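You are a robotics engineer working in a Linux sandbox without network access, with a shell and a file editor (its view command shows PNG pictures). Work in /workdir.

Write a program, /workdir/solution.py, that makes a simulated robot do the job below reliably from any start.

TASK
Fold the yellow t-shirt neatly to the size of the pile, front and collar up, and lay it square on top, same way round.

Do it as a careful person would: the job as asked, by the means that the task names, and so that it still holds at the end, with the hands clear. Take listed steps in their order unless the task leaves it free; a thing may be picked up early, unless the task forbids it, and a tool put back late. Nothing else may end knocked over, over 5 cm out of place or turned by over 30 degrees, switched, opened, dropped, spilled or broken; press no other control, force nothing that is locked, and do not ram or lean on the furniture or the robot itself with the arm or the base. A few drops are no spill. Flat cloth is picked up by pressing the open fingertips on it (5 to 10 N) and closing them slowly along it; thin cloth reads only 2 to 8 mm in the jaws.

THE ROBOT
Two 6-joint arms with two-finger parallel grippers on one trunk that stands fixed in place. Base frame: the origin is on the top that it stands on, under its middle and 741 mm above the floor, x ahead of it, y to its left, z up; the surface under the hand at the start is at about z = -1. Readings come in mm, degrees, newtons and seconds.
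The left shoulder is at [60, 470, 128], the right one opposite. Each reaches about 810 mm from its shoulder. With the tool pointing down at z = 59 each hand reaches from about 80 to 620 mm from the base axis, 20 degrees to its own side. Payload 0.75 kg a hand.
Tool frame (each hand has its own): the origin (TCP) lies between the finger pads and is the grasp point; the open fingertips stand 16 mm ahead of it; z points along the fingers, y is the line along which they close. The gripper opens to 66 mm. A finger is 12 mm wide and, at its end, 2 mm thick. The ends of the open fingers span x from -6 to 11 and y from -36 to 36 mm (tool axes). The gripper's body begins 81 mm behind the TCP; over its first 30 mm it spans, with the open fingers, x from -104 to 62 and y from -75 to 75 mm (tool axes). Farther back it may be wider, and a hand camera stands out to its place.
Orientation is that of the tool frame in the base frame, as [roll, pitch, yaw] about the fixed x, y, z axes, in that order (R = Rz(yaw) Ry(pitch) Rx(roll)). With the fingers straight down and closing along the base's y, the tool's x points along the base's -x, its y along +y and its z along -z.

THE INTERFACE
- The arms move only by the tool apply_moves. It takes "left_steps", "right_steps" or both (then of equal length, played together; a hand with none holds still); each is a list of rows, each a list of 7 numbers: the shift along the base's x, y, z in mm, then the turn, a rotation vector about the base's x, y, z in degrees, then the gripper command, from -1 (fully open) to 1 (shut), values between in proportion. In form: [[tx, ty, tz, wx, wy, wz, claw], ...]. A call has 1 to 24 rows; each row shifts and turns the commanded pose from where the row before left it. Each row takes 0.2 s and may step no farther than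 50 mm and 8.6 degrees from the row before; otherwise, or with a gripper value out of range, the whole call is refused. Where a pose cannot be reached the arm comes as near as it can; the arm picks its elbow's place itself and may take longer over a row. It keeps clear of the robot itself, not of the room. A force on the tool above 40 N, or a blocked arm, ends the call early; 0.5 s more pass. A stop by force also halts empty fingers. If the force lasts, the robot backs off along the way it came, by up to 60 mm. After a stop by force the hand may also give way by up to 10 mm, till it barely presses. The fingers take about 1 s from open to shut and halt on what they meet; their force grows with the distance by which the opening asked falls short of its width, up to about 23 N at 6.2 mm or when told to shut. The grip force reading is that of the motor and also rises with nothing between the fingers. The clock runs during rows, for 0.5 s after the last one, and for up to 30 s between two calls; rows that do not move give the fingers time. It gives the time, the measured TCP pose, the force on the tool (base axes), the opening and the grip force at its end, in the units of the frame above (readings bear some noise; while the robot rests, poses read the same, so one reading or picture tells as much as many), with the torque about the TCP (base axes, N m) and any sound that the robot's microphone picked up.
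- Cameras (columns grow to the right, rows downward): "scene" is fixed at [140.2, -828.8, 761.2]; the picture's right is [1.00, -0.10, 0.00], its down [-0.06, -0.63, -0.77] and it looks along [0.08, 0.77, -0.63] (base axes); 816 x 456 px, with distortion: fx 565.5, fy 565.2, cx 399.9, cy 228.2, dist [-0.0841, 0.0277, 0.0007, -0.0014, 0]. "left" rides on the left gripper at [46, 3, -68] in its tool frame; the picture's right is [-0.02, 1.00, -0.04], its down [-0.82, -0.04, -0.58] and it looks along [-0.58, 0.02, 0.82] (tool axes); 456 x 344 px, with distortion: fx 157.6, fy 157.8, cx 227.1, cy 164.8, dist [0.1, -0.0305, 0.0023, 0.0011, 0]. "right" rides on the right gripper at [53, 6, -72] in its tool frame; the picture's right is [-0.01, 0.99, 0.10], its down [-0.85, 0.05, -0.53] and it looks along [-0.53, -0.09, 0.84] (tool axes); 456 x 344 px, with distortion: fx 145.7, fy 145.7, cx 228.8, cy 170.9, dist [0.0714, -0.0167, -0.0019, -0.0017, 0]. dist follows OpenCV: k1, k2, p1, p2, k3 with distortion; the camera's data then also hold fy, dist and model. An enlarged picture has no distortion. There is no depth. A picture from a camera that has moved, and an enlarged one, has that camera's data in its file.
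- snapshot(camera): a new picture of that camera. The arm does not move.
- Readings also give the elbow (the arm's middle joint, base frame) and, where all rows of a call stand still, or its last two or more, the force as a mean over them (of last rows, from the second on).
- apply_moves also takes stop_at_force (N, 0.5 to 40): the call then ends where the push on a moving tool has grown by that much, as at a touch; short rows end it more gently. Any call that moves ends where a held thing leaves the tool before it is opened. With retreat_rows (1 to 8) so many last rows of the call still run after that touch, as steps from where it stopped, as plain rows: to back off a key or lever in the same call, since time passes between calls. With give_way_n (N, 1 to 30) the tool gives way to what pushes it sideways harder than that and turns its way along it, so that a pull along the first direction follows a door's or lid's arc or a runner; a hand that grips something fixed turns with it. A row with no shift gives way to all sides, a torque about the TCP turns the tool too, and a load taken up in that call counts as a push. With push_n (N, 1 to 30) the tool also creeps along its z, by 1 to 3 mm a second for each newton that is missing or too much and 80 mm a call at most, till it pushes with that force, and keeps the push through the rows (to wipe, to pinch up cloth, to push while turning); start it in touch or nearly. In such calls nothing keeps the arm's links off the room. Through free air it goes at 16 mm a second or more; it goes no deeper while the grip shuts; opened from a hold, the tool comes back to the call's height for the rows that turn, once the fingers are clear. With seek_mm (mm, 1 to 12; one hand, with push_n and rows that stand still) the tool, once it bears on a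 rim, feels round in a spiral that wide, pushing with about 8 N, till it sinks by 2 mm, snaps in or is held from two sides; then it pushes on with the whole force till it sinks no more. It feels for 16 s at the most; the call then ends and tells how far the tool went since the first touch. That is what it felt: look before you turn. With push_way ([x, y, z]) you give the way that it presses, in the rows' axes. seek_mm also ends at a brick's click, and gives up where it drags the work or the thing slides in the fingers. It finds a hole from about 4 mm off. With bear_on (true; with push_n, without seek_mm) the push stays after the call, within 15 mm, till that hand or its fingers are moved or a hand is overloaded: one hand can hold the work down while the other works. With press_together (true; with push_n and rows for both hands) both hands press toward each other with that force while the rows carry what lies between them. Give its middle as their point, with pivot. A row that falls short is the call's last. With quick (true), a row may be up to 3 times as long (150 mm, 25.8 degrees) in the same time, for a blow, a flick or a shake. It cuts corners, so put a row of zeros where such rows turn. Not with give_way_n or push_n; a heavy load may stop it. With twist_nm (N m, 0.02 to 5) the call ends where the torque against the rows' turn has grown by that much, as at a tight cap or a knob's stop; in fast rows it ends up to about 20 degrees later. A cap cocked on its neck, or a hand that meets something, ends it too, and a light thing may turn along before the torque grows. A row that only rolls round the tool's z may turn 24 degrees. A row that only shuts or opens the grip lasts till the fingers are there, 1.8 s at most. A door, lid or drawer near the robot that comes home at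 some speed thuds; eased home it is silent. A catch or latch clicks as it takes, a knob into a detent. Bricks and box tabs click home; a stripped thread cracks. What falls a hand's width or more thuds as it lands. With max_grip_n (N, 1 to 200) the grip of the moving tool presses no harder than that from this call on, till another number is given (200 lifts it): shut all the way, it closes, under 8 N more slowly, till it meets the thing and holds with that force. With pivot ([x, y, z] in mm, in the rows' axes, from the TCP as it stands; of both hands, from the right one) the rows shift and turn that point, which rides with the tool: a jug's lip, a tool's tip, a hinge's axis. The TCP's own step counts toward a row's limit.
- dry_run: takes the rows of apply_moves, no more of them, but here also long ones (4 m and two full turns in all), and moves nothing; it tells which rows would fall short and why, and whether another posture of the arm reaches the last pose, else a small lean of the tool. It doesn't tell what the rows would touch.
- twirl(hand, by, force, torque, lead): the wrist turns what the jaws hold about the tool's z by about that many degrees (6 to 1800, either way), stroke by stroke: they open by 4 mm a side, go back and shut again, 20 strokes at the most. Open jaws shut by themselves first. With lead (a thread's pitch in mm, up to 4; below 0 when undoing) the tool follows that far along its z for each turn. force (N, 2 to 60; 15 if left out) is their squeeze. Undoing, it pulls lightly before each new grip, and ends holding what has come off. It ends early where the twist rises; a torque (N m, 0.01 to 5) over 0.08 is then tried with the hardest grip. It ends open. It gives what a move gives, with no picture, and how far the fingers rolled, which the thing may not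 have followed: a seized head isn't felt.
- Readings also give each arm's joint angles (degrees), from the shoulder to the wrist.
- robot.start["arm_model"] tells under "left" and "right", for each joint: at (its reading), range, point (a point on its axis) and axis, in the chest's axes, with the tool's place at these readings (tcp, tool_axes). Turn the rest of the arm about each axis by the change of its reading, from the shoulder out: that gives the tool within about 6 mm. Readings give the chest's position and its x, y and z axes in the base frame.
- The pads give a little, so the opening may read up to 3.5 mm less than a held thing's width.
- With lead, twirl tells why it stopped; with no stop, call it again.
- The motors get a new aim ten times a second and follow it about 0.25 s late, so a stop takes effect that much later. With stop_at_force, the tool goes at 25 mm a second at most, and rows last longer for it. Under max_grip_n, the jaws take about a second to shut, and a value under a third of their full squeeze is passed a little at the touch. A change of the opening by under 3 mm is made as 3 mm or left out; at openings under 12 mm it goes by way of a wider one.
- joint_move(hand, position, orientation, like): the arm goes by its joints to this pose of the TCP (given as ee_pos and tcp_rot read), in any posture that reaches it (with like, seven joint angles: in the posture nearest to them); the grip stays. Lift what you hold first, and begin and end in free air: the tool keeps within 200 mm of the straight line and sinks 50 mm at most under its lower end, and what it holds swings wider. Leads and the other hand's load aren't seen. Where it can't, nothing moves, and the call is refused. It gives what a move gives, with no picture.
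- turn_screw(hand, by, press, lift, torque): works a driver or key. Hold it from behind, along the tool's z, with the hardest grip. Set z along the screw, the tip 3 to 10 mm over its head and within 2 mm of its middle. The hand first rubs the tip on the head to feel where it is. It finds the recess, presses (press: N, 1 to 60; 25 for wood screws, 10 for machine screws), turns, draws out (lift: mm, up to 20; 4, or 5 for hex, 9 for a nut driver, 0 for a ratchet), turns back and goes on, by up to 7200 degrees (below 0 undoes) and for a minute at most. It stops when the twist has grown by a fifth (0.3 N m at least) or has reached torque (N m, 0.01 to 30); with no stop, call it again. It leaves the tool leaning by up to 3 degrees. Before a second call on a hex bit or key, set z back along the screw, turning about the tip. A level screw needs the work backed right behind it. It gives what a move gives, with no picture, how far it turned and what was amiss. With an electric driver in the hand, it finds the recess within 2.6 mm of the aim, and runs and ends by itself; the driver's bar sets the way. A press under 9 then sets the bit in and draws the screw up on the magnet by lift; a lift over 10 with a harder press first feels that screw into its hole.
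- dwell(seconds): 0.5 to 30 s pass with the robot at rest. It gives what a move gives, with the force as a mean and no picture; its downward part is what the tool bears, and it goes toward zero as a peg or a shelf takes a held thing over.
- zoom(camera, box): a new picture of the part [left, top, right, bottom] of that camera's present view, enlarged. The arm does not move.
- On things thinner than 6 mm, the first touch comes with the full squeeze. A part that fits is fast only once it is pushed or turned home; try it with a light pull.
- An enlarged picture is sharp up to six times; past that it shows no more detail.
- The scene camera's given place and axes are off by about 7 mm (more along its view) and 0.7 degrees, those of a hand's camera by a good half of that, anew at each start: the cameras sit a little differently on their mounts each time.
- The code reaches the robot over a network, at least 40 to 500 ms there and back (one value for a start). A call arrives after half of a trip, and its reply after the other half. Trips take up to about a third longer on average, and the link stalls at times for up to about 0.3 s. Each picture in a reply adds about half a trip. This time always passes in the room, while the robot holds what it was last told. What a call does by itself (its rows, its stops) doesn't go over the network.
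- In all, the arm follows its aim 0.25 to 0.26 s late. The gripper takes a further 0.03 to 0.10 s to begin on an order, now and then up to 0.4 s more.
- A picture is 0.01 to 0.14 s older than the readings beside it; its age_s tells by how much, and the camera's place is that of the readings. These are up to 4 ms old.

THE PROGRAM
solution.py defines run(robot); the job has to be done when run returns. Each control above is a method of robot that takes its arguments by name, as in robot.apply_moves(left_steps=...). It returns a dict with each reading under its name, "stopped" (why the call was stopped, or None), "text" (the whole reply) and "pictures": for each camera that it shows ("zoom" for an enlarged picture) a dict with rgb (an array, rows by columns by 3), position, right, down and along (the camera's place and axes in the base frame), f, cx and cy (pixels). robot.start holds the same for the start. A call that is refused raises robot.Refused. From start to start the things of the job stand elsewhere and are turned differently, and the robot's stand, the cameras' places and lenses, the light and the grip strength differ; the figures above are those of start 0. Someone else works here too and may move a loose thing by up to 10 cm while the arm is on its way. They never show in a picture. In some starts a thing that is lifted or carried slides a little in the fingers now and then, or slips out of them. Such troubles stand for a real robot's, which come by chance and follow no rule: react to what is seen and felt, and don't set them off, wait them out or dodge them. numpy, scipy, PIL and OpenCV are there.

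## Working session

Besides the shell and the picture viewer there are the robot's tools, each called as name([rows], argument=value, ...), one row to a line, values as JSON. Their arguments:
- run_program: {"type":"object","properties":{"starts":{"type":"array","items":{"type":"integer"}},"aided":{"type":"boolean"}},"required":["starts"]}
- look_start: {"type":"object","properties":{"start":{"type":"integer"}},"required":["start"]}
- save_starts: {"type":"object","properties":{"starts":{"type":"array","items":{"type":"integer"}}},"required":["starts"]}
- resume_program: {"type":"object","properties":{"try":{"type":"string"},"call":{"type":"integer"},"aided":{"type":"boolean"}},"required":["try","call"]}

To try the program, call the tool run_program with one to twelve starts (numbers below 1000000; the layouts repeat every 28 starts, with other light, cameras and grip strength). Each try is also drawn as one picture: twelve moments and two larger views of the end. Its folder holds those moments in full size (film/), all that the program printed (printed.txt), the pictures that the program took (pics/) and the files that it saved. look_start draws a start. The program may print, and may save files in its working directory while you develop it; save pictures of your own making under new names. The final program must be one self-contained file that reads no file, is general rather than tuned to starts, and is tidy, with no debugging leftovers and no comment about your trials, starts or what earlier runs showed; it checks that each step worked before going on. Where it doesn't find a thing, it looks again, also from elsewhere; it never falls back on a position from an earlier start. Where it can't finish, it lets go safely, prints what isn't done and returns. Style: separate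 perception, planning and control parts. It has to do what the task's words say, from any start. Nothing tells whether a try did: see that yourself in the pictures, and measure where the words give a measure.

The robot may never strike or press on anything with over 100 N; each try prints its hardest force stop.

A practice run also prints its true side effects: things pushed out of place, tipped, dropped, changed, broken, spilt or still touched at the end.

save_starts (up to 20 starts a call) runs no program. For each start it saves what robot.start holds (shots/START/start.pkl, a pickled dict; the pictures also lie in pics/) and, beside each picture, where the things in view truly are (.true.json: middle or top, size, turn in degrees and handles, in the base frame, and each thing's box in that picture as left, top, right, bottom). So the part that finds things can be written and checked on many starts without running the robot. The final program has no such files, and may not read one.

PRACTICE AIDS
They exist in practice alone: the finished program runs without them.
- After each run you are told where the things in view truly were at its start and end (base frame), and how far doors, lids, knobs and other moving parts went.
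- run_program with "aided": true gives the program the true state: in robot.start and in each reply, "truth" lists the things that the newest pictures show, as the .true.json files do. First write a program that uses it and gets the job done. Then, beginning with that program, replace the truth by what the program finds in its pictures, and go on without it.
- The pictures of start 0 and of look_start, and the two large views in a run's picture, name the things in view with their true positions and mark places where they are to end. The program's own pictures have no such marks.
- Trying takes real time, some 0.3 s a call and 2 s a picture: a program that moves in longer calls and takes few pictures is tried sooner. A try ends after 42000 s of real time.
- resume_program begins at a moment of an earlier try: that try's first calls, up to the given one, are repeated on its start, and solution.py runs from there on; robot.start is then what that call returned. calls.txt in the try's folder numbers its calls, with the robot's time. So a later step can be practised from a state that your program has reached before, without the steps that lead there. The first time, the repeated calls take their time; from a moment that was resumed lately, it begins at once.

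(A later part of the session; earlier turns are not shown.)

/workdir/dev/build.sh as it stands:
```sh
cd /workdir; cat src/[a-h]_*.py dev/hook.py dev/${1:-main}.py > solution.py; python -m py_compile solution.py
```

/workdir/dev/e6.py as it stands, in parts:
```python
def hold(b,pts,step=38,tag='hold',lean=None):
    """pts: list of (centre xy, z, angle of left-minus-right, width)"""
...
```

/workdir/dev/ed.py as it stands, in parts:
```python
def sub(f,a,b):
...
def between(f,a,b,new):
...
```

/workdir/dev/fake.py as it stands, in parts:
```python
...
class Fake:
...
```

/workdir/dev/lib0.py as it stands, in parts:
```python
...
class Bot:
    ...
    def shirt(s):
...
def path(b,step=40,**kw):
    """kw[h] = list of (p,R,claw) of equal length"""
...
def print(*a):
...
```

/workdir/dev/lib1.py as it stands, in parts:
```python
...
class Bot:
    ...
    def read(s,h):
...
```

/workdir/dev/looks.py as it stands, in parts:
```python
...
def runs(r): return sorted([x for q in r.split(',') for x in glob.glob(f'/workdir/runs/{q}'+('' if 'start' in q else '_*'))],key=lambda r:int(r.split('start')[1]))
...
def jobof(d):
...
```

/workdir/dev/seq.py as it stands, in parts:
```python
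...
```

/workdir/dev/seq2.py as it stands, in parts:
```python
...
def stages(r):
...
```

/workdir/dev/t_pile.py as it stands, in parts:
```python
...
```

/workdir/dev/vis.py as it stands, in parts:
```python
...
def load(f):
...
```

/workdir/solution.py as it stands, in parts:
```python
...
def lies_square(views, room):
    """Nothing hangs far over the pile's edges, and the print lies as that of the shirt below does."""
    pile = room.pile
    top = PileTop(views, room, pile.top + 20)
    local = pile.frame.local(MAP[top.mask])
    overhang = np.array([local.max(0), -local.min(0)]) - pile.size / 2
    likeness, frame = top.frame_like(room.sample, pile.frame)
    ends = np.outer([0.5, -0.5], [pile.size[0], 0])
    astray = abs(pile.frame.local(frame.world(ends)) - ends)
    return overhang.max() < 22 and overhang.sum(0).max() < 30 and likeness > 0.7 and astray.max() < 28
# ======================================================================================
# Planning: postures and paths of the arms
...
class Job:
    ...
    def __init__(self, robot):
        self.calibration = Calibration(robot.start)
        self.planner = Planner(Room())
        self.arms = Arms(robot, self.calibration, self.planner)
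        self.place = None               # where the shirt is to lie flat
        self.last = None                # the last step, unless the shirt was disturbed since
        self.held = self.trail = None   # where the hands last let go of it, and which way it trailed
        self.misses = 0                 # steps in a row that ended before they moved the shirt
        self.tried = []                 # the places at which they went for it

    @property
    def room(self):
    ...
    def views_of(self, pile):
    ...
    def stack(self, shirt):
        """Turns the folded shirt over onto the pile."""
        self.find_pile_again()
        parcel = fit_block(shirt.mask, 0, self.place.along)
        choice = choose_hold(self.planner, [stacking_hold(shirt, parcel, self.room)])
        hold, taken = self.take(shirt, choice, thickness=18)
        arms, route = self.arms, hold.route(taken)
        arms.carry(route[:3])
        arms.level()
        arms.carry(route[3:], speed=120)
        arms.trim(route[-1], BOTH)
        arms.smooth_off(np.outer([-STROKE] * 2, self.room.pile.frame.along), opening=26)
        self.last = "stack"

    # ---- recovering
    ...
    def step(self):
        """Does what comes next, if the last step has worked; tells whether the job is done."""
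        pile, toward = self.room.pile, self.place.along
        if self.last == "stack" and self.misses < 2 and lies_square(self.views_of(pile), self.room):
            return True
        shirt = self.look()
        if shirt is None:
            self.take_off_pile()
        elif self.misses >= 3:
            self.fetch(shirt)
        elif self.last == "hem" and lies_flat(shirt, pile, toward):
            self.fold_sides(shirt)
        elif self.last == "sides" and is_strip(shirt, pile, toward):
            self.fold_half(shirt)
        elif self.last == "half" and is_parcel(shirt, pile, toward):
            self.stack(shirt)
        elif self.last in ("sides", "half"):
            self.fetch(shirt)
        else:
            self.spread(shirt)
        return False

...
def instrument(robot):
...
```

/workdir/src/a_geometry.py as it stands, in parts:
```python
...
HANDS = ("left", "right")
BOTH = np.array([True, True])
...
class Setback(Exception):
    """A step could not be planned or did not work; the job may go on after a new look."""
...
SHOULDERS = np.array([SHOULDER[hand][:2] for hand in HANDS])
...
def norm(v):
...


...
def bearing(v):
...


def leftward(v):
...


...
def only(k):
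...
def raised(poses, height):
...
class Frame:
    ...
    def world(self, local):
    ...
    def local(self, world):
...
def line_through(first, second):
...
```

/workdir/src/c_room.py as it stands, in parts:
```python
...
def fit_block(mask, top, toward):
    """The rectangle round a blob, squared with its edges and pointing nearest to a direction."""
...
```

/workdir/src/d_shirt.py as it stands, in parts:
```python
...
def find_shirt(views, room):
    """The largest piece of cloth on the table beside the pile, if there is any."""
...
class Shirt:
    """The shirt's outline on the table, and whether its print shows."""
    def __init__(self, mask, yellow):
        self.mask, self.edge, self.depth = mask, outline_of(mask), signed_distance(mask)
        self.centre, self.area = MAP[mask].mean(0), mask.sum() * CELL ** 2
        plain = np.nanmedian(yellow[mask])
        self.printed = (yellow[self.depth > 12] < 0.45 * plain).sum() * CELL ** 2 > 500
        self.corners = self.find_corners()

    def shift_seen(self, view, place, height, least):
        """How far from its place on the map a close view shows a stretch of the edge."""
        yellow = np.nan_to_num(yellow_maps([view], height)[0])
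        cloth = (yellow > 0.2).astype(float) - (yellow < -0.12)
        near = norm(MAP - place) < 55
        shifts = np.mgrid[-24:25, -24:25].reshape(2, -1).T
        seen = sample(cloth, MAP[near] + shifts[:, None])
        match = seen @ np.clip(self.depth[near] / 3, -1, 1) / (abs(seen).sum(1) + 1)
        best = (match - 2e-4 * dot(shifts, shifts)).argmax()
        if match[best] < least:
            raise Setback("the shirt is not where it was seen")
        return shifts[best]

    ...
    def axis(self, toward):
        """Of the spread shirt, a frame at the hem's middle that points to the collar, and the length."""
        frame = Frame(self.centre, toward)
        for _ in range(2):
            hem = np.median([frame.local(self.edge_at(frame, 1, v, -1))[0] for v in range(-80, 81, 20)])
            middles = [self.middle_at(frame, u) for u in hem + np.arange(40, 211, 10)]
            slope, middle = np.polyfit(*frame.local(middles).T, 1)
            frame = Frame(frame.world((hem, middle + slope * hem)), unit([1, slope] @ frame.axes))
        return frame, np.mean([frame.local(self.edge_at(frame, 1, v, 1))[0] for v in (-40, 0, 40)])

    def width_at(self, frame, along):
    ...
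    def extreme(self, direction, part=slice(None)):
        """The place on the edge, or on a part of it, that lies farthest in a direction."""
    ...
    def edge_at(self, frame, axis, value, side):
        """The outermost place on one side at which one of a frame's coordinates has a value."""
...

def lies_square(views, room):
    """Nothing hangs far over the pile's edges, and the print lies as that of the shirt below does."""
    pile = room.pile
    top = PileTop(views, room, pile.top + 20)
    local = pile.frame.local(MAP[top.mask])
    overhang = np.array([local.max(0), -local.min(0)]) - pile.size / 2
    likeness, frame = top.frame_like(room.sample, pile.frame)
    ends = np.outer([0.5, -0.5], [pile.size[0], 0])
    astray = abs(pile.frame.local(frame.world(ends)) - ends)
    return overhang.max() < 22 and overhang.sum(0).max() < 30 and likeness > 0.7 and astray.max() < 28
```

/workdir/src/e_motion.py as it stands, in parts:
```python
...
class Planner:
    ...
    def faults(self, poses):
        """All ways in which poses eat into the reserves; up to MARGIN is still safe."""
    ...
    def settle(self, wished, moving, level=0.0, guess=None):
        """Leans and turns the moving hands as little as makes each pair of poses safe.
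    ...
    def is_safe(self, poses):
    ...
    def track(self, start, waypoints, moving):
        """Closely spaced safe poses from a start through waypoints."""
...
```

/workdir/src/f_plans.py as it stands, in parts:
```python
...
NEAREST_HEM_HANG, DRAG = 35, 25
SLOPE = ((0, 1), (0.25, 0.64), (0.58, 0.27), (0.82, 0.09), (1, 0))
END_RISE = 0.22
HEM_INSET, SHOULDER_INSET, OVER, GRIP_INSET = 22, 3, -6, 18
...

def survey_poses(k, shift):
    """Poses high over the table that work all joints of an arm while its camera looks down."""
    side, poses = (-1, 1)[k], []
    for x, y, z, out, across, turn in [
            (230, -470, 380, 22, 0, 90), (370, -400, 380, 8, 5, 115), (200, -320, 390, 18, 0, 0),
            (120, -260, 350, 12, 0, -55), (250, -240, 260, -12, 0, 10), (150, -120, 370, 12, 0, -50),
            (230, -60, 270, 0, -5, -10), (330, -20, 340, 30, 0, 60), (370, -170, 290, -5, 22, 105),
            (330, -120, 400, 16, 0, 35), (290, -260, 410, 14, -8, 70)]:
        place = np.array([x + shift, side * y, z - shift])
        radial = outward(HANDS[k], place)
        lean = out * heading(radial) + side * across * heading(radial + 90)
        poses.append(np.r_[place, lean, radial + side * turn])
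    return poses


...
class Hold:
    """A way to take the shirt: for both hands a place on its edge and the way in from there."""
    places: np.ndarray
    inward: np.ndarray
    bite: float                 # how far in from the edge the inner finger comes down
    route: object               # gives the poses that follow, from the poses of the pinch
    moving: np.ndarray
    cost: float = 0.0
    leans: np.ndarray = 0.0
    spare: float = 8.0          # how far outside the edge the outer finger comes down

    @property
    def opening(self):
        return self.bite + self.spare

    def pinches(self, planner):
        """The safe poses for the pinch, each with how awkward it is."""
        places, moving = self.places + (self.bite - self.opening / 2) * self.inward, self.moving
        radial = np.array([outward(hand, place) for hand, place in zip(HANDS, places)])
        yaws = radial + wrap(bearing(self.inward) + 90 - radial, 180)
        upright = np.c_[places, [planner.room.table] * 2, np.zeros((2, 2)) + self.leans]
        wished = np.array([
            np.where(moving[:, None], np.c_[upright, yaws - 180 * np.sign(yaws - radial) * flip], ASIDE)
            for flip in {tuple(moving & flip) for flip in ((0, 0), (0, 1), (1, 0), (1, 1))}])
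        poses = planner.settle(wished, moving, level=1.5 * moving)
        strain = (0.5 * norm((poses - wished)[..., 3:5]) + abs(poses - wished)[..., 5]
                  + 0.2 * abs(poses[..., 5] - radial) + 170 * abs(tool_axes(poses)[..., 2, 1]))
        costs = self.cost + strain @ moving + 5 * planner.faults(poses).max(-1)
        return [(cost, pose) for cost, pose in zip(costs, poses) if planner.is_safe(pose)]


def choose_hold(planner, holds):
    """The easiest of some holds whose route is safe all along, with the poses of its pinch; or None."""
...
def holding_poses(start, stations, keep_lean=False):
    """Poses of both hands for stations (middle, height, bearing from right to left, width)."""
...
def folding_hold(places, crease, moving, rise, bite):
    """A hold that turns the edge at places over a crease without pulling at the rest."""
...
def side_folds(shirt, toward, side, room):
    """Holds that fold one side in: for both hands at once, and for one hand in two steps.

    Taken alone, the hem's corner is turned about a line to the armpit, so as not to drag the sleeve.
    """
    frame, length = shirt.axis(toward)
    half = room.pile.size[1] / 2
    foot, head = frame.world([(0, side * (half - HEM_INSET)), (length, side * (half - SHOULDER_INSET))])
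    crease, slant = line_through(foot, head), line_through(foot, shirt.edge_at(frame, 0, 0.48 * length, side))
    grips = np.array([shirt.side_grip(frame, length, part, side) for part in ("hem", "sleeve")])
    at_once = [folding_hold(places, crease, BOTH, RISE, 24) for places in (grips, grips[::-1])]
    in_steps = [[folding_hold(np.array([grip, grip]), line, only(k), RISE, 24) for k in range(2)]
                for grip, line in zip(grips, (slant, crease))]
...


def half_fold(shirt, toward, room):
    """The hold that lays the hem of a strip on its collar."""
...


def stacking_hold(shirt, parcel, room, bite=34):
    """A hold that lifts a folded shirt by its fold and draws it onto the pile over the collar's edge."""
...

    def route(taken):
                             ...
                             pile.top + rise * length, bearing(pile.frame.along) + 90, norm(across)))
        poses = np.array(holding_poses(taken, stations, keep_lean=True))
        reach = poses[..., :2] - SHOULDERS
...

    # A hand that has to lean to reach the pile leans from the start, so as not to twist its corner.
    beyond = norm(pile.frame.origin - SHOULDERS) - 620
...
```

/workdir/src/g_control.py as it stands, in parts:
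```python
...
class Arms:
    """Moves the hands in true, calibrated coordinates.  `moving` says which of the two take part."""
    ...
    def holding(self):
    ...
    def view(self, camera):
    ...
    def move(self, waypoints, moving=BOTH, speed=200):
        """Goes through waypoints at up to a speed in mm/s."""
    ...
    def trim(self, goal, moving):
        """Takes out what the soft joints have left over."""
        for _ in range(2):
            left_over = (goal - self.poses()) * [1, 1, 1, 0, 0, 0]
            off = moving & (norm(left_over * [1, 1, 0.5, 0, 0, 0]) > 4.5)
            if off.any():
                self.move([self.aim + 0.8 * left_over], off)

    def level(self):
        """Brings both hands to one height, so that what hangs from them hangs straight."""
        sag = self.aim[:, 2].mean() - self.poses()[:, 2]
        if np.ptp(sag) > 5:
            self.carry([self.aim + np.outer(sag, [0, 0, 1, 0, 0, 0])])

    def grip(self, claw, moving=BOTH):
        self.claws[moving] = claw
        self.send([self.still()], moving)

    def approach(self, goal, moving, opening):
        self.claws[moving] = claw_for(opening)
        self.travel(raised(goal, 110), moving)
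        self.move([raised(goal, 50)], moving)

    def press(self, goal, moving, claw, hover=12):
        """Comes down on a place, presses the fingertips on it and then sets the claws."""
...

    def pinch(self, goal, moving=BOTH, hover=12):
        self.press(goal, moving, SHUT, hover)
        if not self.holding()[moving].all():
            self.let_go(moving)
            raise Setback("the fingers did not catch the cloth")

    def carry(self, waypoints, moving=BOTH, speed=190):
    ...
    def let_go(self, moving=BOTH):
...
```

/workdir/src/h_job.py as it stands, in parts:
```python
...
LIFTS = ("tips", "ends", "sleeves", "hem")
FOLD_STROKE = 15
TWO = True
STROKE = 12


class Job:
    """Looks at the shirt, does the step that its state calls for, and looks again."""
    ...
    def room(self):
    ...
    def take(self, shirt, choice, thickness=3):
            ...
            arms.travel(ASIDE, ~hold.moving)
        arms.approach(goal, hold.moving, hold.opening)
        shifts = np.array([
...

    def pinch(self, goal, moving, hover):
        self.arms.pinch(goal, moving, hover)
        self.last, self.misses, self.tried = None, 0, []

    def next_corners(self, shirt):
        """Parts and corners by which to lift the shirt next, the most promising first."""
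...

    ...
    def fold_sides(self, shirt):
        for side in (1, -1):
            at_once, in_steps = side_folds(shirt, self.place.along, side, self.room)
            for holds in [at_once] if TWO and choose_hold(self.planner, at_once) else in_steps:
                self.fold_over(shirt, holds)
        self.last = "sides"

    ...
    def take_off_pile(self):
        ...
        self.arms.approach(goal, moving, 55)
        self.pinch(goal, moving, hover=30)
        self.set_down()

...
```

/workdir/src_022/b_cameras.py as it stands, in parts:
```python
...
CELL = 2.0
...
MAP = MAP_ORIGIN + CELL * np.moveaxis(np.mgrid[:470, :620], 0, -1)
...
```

```bash
cd /workdir/dev; cp -r ../src ../src_025; cat ed.py; cat > /tmp/e.py <<'E'
from ed import *
sub('d_shirt','''        self.centre, self.area = MAP[mask].mean(0), mask.sum() * CELL ** 2
''','''        self.centre, self.area, self.known = MAP[mask].mean(0), mask.sum() * CELL ** 2, yellow > -1
''')
sub('d_shirt','near = norm(MAP - place) < 55','near = self.known & (norm(MAP - place) < 55)')
sub('d_shirt','''        return frame, np.mean([frame.local(self.edge_at(frame, 1, v, 1))[0] for v in (-40, 0, 40)])
''','''        length = np.mean([frame.local(self.edge_at(frame, 1, v, 1))[0] for v in (-40, 0, 40)])
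        across = frame.local(self.edge)[:, 1]
        collar = frame.local([self.extreme([1, 0.1 * side] @ frame.axes, abs(across - 50 * side) < 22)
                              for side in (1, -1)])
        return line_through(frame.origin, frame.world((length, collar[:, 1].mean()))), length
''')
sub('g_control','''            self.let_go(moving)
            raise Setback("the fingers did not catch the cloth")
''','''            self.move([raised(self.aim, 15)], moving)
            self.let_go(moving)
        return self.holding()[moving].all()
''')
sub('g_control','''    def pinch(self, goal, moving=BOTH, hover=12):
''','''    def pinch(self, goal, moving, hover):
        """Pinches up cloth and tells whether all moving hands have caught it; if not, they let go."""
''')
sub('g_control','claw, hover=12):','claw, hover):')
between('h_job','        arms.approach(goal, hold.moving, hold.opening)','    def next_corners','''        for _ in range(2):
            arms.approach(goal, hold.moving, hold.opening)
            shifts = np.array([
                shirt.shift_seen(arms.view(HANDS[k]), goal[k, :2], self.room.table + 0.6 * thickness,
                                 least=0.6 - 0.3 * self.misses)
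                for k in np.flatnonzero(hold.moving)])
            if thickness > 3:   # on a folded shirt the two hands stay abreast
                shifts = hold.inward[0] * (shifts @ hold.inward[0]).mean()
            taken = goal.copy()
            taken[hold.moving, :2] += shifts
            if self.pinch(taken, hold.moving, hover=9 + thickness):
                taken[hold.moving, 2] = arms.poses()[hold.moving, 2]
                return hold, taken
        raise Setback("the fingers did not catch the cloth")

    def pinch(self, goal, moving, hover):
        caught = self.arms.pinch(goal, moving, hover)
        if caught:
            self.last, self.misses, self.tried = None, 0, []
        return caught

''')
sub('h_job','''        self.pinch(goal, moving, hover=30)
''','''        if not self.pinch(goal, moving, hover=30):
            raise Setback("the fingers did not catch the cloth")
''')
sub('h_job','''            at_once, in_steps = side_folds(shirt, self.place.along, side, self.room)
            for holds in [at_once] if TWO and choose_hold(self.planner, at_once) else in_steps:
''','''            for holds in side_folds(shirt, self.place.along, side, self.room):
''')
sub('h_job','''FOLD_STROKE = 15
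TWO = True
STROKE = 12
''','''STROKE = 14     # how far the fingers stroke an edge that they have laid down
''')
sub('h_job','FOLD_STROKE','STROKE')
between('f_plans','    """Holds that fold one side in','    frame, length = shirt.axis','''    """The two steps that fold one side in, each as a hold for the left hand and one for the right.

    The hem's corner is first turned about a line to the armpit, so as not to drag the sleeve.
    """
''')
between('f_plans','    at_once = [','def half_fold','''    return [[folding_hold(np.array([grip, grip]), line, only(k), RISE, 24) for k in range(2)]
            for grip, line in zip(grips, (slant, crease))]


''')
sub('f_plans','''    spare: float = 8.0          # how far outside the edge the outer finger comes down
''','''    spare: float = 8.0          # how far outside the edge the outer finger comes down
    tilt: float = 0.0           # the lean inward that lets the outer finger reach down a thick edge
''')
sub('f_plans','''        return [(cost, pose) for cost, pose in zip(costs, poses) if planner.is_safe(pose)]
''','''        if self.tilt:
            poses[..., 3:5] += self.tilt * self.inward
            poses = planner.settle(poses, moving)
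        return [(cost, pose) for cost, pose in zip(costs, poses) if planner.is_safe(pose)]
''')
between('f_plans','def stacking_hold','        poses = np.array(holding_poses(taken, stations, keep_lean=True))','''def stacking_hold(shirt, parcel, room, bite=32):
    """A hold that lifts a folded shirt by its fold and draws it onto the pile over the collar's edge.

    A hand that has to lean to reach the pile leans from the start, so as not to twist its corner.
    It then touches with the outer corners of its fingertips, and is set farther in.
    """
    pile, frame, length = room.pile, parcel.frame, parcel.size[0] - bite + 4
    leans = np.clip(0.3 * (norm(pile.frame.origin - SHOULDERS) - 620), 0, 35) * [1, -1]
    fold = frame.local([shirt.edge_at(frame, 1, side, -1) for side in (-55, 55)])[:, 0].mean()
    sides = [frame.local(shirt.edge_at(frame, 0, fold + bite, side))[1] - side * GRIP_INSET
             for side in (-1, 1)]
    places = frame.world([(fold, side) for side in sides + 0.2 * leans])

    def route(taken):
        middle, across = taken[:, :2].mean(0), (taken[0] - taken[1])[:2]
        stations = [(middle + part * length * frame.along, height, bearing(across), norm(across))
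                    for part, height in ((0.3, room.table + 0.55 * length), (0.4, pile.top + length + 30))]
        for part, rise in STACKING_SLOPE:
            stations.append((pile.frame.world((parcel.size[0] / 2 - part * length, -frame.local(middle)[1])),
                             pile.top + rise * length, bearing(pile.frame.along) + 90, norm(across)))
''')
s=open('/workdir/src/f_plans.py').read(); i=s.index('    # A hand that has to lean'); s=s[:i]+'''    return Hold(places, np.array([frame.along] * 2), bite, route, BOTH,
                leans=np.outer(leans, leftward(frame.along)), spare=16, tilt=12)


'''; open('/workdir/src/f_plans.py','w').write(s)
between('f_plans','SLOPE = ((0, 1)','def survey_poses','''# Ways of laying out what hangs: the part of the way gone, and the height as a part of its length.
SLOPE = ((0, 1), (0.25, 0.64), (0.58, 0.27), (0.82, 0.09), (1, 0))
STACKING_SLOPE = ((-0.06, 1.15), (-0.06, 0.9), (0.15, 0.72), (0.45, 0.44), (0.75, 0.28), (1, 0.22))
HEM_INSET, SHOULDER_INSET = 23, 6   # of the side creases from the pile's width; the hem is to lie hidden
HEM_SHORT = 6                       # how far short of the collar the hem is laid
GRIP_INSET = 19                     # of the hands from the sides of the folded shirt
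RISE, ARC = 12, 0.85                # a folded edge's height at the end, and its climb on the way


''')
sub('f_plans','+ OVER','- HEM_SHORT')
E
PYTHONPATH=. python /tmp/e.py; sed -n 1,25p ../src/f_plans.py; cat env.py
```

```text
def sub(f,a,b):
    f='/workdir/'+f; s=open(f).read(); assert s.count(a)==1,(f,a,s.count(a)); open(f,'w').write(s.replace(a,b))
def between(f,a,b,new):
    f='/workdir/'+f; s=open(f).read(); i=s.index(a); j=s.index(b,i) if b else len(s); open(f,'w').write(s[:i]+new+s[j:])
# ======================================================================================
# Planning: where to look, where to take the shirt and where to bring it
# ======================================================================================

ASIDE = np.array([[270, 450, 360, 16, 0, -45], [270, -450, 360, 16, 0, 45]], float)
LOOKS = np.array([[[300, 260, 390, 8, -15, -90], [300, -100, 380, 2, 30, 90]],
                  [[320, 380, 410, 16, -3, -90], [300, -160, 390, 9, 10, 90]]], float)
SIDEWAYS = np.array([[322.0, -10.0], [322.0, 245.0]])
NEAREST_HANG, FULL_REACH = 95, 780
NEAREST_HEM_HANG, DRAG = 35, 25
SLOPE = ((0, 1), (0.25, 0.64), (0.58, 0.27), (0.82, 0.09), (1, 0))
END_RISE = 0.22
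HEM_INSET, SHOULDER_INSET, OVER, GRIP_INSET = 22, 3, -6, 18
RISE, ARC = 12, 0.85


def survey_poses(k, shift):
    """Poses high over the table that work all joints of an arm while its camera looks down."""
    side, poses = (-1, 1)[k], []
    for x, y, z, out, across, turn in [
            (230, -470, 380, 22, 0, 90), (370, -400, 380, 8, 5, 115), (200, -320, 390, 18, 0, 0),
            (120, -260, 350, 12, 0, -55), (250, -240, 260, -12, 0, 10), (150, -120, 370, 12, 0, -50),
            (230, -60, 270, 0, -5, -10), (330, -20, 340, 30, 0, 60), (370, -170, 290, -5, 22, 105),
            (330, -120, 400, 16, 0, 35), (290, -260, 410, 14, -8, 70)]:
        place = np.array([x + shift, side * y, z - shift])
import glob,sys
sys.path.insert(0,'/workdir/dev')
from mont import mont
exec(compile(''.join(open(f).read() for f in sorted(glob.glob('/workdir/src/[a-h]_*.py'))+['/workdir/dev/hook.py']),'/workdir/solution.py','exec'))Traceback (most recent call last):
  File "/tmp/e.py", line 2, in <module>
    sub('d_shirt','''        self.centre, self.area = MAP[mask].mean(0), mask.sum() * CELL ** 2
    ~~~^^^^^^^^^^^^^^^^^^^^^^^^^^^^^^^^^^^^^^^^^^^^^^^^^^^^^^^^^^^^^^^^^^^^^^^^^^^^^^^^^^^^^^^^
    ''','''        self.centre, self.area, self.known = MAP[mask].mean(0), mask.sum() * CELL ** 2, yellow > -1
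    ^^^^^^^^^^^^^^^^^^^^^^^^^^^^^^^^^^^^^^^^^^^^^^^^^^^^^^^^^^^^^^^^^^^^^^^^^^^^^^^^^^^^^^^^^^^^^^^^^^^^^^^^^^
    ''')
    ^^^^
  File "/workdir/dev/ed.py", line 2, in sub
    f='/workdir/'+f; s=open(f).read(); assert s.count(a)==1,(f,a,s.count(a)); open(f,'w').write(s.replace(a,b))
                       ~~~~^^^
FileNotFoundError: [Errno 2] No such file or directory: '/workdir/d_shirt'
```

```bash
cd /workdir/dev; sed -i "s#f='/workdir/'+f;#f='/workdir/'+(f if '.' in f else 'src/'+f+'.py');#" ed.py; PYTHONPATH=. python /tmp/e.py
cat > t_stack.py <<'E'
from seq2 import *
for R in sys.argv[1:]:
  for r in runs(R):
    for fs in stages(r):
        if len(fs)<3: continue
        d=pickle.load(open(fs[2],'rb')); j=jobof(d); s=find_shirt(d['views'],j.room); b=fit_block(s.mask,0,j.place.along)
        c=choose_hold(j.planner,[stacking_hold(s,b,j.room)])
        if not c: print(r[-7:],'FAIL'); continue
        h,g=c; q=j.planner.track(g,h.route(g),BOTH); i=norm(q[:,0,3:5]).argmax(); I=lambda x:x.round().astype(int)
        print(r[-7:],'gap %d'%norm((g[0]-g[1])[:2]),I(b.frame.origin),I(j.planner.faults(q).max()),'L',I(g[0,3:]),I(q[i,0,3:]),I(q[-1,0,3:]),'R',I(g[1,3:]),I(q[-1,1,3:]),I(bearing(j.room.pile.frame.along)))
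E
python t_stack.py 024 025; python t_neck2.py 024 025
```

```text
start31 gap 126 [191 149] 0 L [-12 -24 -90] [ 13 -26 -56] [ 13 -26 -56] R [-10   9 -88] [ -5   7 -56] 34
start32 gap 110 [229 126] 0 L [-16 -29 -98] [ 13 -42 -76] [  8 -30 -76] R [-12   7 -92] [ -1   5 -76] 14
start33 gap 111 [193 116] 0 L [ -8 -33 -82] [  9 -43 -81] [  5 -31 -81] R [  1   1 -82] [  0   1 -74] 9
start35 gap 123 [198  64] 0 L [ -9 -30  96] [  1 -70  54] [-17 -23  54] R [-13   6  96] [ 4  6 54] -36
start37 gap 101 [225 129] 0 L [-14 -37  87] [  5 -43  78] [  0 -37  60] R [-10  10  86] [-1  9 95] 5
start38 gap 111 [209  85] 0 L [-12 -38  90] [  4 -66  78] [ -8 -37  65] R [-12   5  90] [ 1  5 78] -12
start39 gap 110 [217 126] 0 L [-18 -43 -98] [ 20 -47 -67] [ 18 -42 -67] R [-11   9  83] [ -3   7 113] 23
start40 gap 107 [202  89] 0 L [-12 -45 -91] [ 25 -43 -53] [ 25 -43 -53] R [-13   9  95] [ -6   8 127] 37
start43 gap 114 [208 157] 0 L [-11 -41 -88] [  4 -58 -95] [ -3 -40 -95] R [-10  15  92] [ 1 15 85] -5
start47 gap 124 [199  54] 0 L [ -6 -31 100] [  0 -57  68] [-11 -27  66] R [-13   4 101] [ 2  6 68] -22
start48 gap 108 [226 140] 0 L [-14 -30 -93] [  9 -47 -82] [  4 -30 -82] R [ -9  10 -91] [ -1   6 -65] 8
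start49 gap 119 [232 100] 0 L [-11 -41 -88] [   3  -68 -105] [ -11  -40 -105] R [-12   7  92] [ 2  7 75] -15
start50 gap 131 [233  83] 1 L [-11 -40 -89] [   8  -84 -120] [ -20  -34 -120] R [-12   3  91] [ 2  3 60] -30
start52 gap 123 [227 157] 0 L [ -20  -39 -101] [ -20  -39 -101] [ 11 -41 -74] R [-40  28  78] [ -5  19 106] 16
start54 gap 115 [203 160] 0 L [-17 -38 -98] [  9 -66 -99] [ -6 -40 -99] R [-10  12  82] [ 2 10 81] -9
start57 gap 125 [221  90] 0 L [-13 -41 -92] [ 16 -84 -99] [ -7 -41 -99] R [-12   5  88] [ 1  4 81] -9
start58 gap 135 [199 154] 0 L [-15 -38 -95] [-15 -38 -95] [ 14 -36 -68] R [-10   4  88] [ -1   3 112] 22
start62 gap 125 [208 146] 0 L [-16 -42 -95] [  8 -58 -88] [  1 -43 -88] R [-10   7  85] [ 0  6 92] 2
start64 gap 124 [248 133] 0 L [-12 -40 -90] [ 25 -52 -64] [ 18 -43 -64] R [-9 13 90] [ -6  12 116] 26
start69 gap 128 [202 146] 0 L [-14 -38 -93] [   6  -60 -101] [  -7  -38 -101] R [-11   7  87] [ 1  7 79] -11
start71 gap 126 [202 116] 0 L [-14 -44 -92] [ -1 -54 -96] [ -5 -44 -96] R [-12   0  88] [ 0  0 84] -6
start73 gap 146 [201 155] 0 L [-14 -33 -94] [-14 -33 -94] [  5 -30 -65] R [-10   7  87] [ -3   6 115] 25
start79 gap 114 [223 114] 0 L [ -8 -46 -86] [ -8 -46 -86] [  8 -44 -75] R [-10   7  93] [ -3   5 105] 15
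[ 0.4 -0.9 -0.9 -5.   4.2  4.5  4.9] [ 3.   3.4  6.2 29.7  4.   5.1  6.7]
[3.8 4.2 4.6] [5.2 5.3 6.3]
```

```bash
cd /workdir/dev; cat > /tmp/e.py <<'E'
from ed import *
sub('f_plans','''    tilt: float = 0.0           # the lean inward that lets the outer finger reach down a thick edge
''','''    level: float = 1.5          # how much it matters that both fingertips be at one height
''')
sub('f_plans','''        if self.tilt:
            poses[..., 3:5] += self.tilt * self.inward
            poses = planner.settle(poses, moving)
''','')
sub('f_plans','level=1.5 * moving','level=self.level * moving')
sub('f_plans','leans=np.outer(leans, leftward(frame.along)), spare=16, tilt=12)','leans=np.c_[[12, 12], leans] @ frame.axes, spare=16, level=0)')
sub('f_plans','''    It then touches with the outer corners of its fingertips, and is set farther in.
''','''    It then touches with the outer corners of its fingertips, and is set farther in.  Both also lean
    toward the collar, so that the outer finger gets down past all layers.
''')
sub('d_shirt','''def lies_square(views, room):
    """Nothing hangs far over the pile's edges, and the print lies as that of the shirt below does."""
''','''def lies_square(views, room, allowed):
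    """Nothing hangs far over the pile's edges, and the print lies as that of the shirt below does."""
''')
E
PYTHONPATH=. python /tmp/e.py; python t_stack.py 025 | head -3; python t_pile.py 024;  python t_pile.py 023
```

```text
start50 gap 131 [233  83] 1 L [-11 -40 -89] [   8  -84 -120] [ -20  -34 -120] R [-12   3  91] [ 2  3 60] -30
start52 gap 123 [227 157] 0 L [ -16  -21 -101] [ 15 -40 -74] [  7 -23 -74] R [ -4   6 -93] [ -1   5 -74] 16
start54 gap 115 [203 160] 0 L [-16 -30  82] [ 13 -63  81] [ -5 -31  73] R [-9  9 82] [ 1  8 81] -9
024_start31 score 0.95 angle 2.0 neck [105.   2.] true [85.  6.] over [-7. 10.  6. -1.]
024_start32 score 0.98 angle 2.0 neck [111.   6.] true [93.  9.] over [ 2. 10. 11. -6.]
024_start33 score 0.97 angle -5.0 neck [108. -40.] true [ 88. -45.] over [-4. -4.  9. 15.]
024_start35 score 0.98 angle 5.0 neck [110.  22.] true [103.  25.] over [ 4.  8. 13.  9.]
024_start37 score 0.98 angle -6.0 neck [118. -33.] true [110. -27.] over [13.  9. -0.  2.]
024_start38 score 0.95 angle -8.0 neck [116. -43.] true [103. -32.] over [ 2. -5. -1. 26.]
024_start39 score 0.98 angle 0.0 neck [119.  -8.] true [107.  -6.] over [ 9. -6.  7. 20.]
024_start40 score 0.97 angle -7.0 neck [117. -26.] true [113. -22.] over [ 8. 11.  7. -2.]
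024_start43 score 0.94 angle 7.0 neck [101.  20.] true [92. 12.] over [-7.  7. 11. 19.]
024_start47 score 0.98 angle -4.0 neck [124. -17.] true [106. -11.] over [10.  5.  3. 10.]
024_start48 score 0.98 angle -12.0 neck [120. -58.] true [115. -57.] over [14. 10.  8. 20.]
024_start49 score 0.97 angle 3.0 neck [100.  15.] true [78. 19.] over [-7. 13. 12. -6.]
27 [223.7 188.2   2.2   0.9   0.6] [2.3 2.  3.6 2.5 0.7] [219.9 185.5  -4.5  -3.1  -0.3] [229.3 194.3   7.7   5.2   2.2]
[13.  -2.4] [6.2 4.9]
1 [223.3 188.5   6.5   3.2   1. ] [0. 0. 0. 0. 0.] [223.3 188.5   6.5   3.2   1. ] [223.3 188.5   6.5   3.2   1. ]
nan nan
numpy/_core/fromnumeric.py:3860: RuntimeWarning: Mean of empty slice.
  return _methods._mean(a, axis=axis, dtype=dtype,
numpy/_core/_methods.py:144: RuntimeWarning: invalid value encountered in scalar divide
  ret = ret.dtype.type(ret / rcount)
numpy/_core/_methods.py:222: RuntimeWarning: Degrees of freedom <= 0 for slice
  ret = _var(a, axis=axis, dtype=dtype, out=out, ddof=ddof,
numpy/_core/_methods.py:180: RuntimeWarning: invalid value encountered in divide
  arrmean = um.true_divide(arrmean, div, out=arrmean,
numpy/_core/_methods.py:214: RuntimeWarning: invalid value encountered in scalar divide
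  ret = ret.dtype.type(ret / rcount)
```

```bash
cd /workdir/dev; cat > /tmp/e.py <<'E'
from ed import *
sub('d_shirt','''    return overhang.max() < 22 and overhang.sum(0).max() < 30 and likeness > 0.7 and astray.max() < 28
''','''    return likeness > 0.7 and max(overhang.max() + 4, overhang.sum(0).max() - 2, astray.max()) < allowed
''')
sub('h_job','''        self.tried = []                 # the places at which they went for it
''','''        self.tried = []                 # the places at which they went for it
        self.stackings = 0
''')
sub('h_job','''        self.last = "stack"
''','''        self.last, self.stackings = "stack", self.stackings + 1

    def is_done(self):
        """Checks the shirt on the pile, at first with a margin on the 25 mm that it may be off."""
        return lies_square(self.views_of(self.room.pile), self.room, min(20 + 2 * self.stackings, 25))
''')
sub('h_job','lies_square(self.views_of(pile), self.room)','self.is_done()')
E
PYTHONPATH=. python /tmp/e.py; cp main.py main25.py; cat > main.py <<'E'
_run=run
def run(robot):
    global MOST_STEPS
    MOST_STEPS=21
    _run(instrument(robot))
E
sh build.sh; python -m pyflakes ../solution.py 2>/dev/null | head; cat fake.py | head -30
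```

```text
import sys,pickle,json,numpy as np,os,importlib.util,time
from scipy.spatial.transform import Rotation as Rot
class Fake:
    class Refused(Exception): pass
    def __init__(s,i):
        s.start=pickle.load(open(f'/workdir/shots/{i}/start.pkl','rb')); s.start['truth']=json.load(open(f'/workdir/shots/{i}/pics/000_scene.true.json'))['things']; s.r=dict(s.start)
    def apply_moves(s,**kw):
        r=dict(s.r)
        for h in ('left','right'):
            rows=kw.get(h+'_steps',[]); assert len(rows)<=24
            for row in rows:
                k=3 if kw.get('quick') else 1
                assert np.linalg.norm(row[:3])<=50*k and np.linalg.norm(row[3:6])<=8.6*k,row
                r[h+'_ee_pos']=list(np.array(r[h+'_ee_pos'])+row[:3]); r[h+'_tcp_rot']=list((Rot.from_rotvec(row[3:6],degrees=True)*Rot.from_euler('xyz',r[h+'_tcp_rot'],degrees=True)).as_euler('xyz',degrees=True))
                r[h+'_opening']=max(3,33-33*row[6])
        r['t']=round(r['t']+0.7+0.2*max(len(kw.get(h+'_steps',[])) for h in('left','right')),1)
        s.r=r; return r
    n=0
    def snapshot(s,camera):
        s.n+=camera=='left'; t=[t for t in s.r['truth'] if t['name']=='yellow t-shirt'][0]
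        if s.n==2: t['own_corners']=[[0,0,0],[0,0,0],[300,240,0],[0,0,0]]
        if s.n==3: t['own_corners']=[[170,-30,0],[490,-30,0],[300,240,0],[0,0,0]]
        if s.n==4: t['own_corners']=[[515,-10,0],[515,310,0],[300,240,0],[0,0,0]]; t['neck']=[100,150,0]
        return s.r
    def dwell(s,seconds): return s.r
if __name__=='__main__':
    sp=importlib.util.spec_from_file_location('sol','/workdir/solution.py'); m=importlib.util.module_from_spec(sp); sp.loader.exec_module(m)
    os.chdir('/tmp'); open('log.txt','w'); t=time.time(); m.run(Fake(int(sys.argv[1]))); print('cpu',time.time()-t)
```

```bash
cd /workdir/dev; cat > dry.py <<'E'
from seq2 import *
from fake import Fake
Arms.view=lambda s,c:None; Shirt.shift_seen=lambda *a,**k:np.zeros(2); Job.find_pile_again=lambda s:None
R=[os.path.abspath(r) for r in runs(sys.argv[1])][:int(sys.argv[2])]; os.chdir('/tmp')
for r in R:
    for fs in stages(r):
        for f,step in zip(fs,('fold_sides','fold_half','stack')):
          for st in (step,)+(('spread',) if step=='fold_sides' else ('fetch',) if step=='fold_half' else ()):
            d=pickle.load(open(f,'rb')); j=jobof(d); s=find_shirt(d['views'],j.room); j.stackings=0
            F=Fake(0); F.start=F.r=dict(d['reading'],text='',stopped=None); j.arms=Arms(F,j.calibration,j.planner); j.arms.aim=d['aim']
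            try: getattr(j,st)(s); o='ok'
            except Setback as e: o=e
            print(r[-7:],st,o,end='; ')
    print()
E
python dry.py 025 4
```

```text
start50 fold_sides ok; start50 spread ok; start50 fold_half ok; start50 fetch ok; start50 stack ok; 
start52 fold_sides ok; start52 spread ok; start52 fold_half ok; start52 fetch ok; start52 stack ok; 
start53 fold_sides ok; start53 spread ok; 
start54 fold_sides ok; start54 spread ok; start54 fold_half ok; start54 fetch ok; start54 stack ok; 
```

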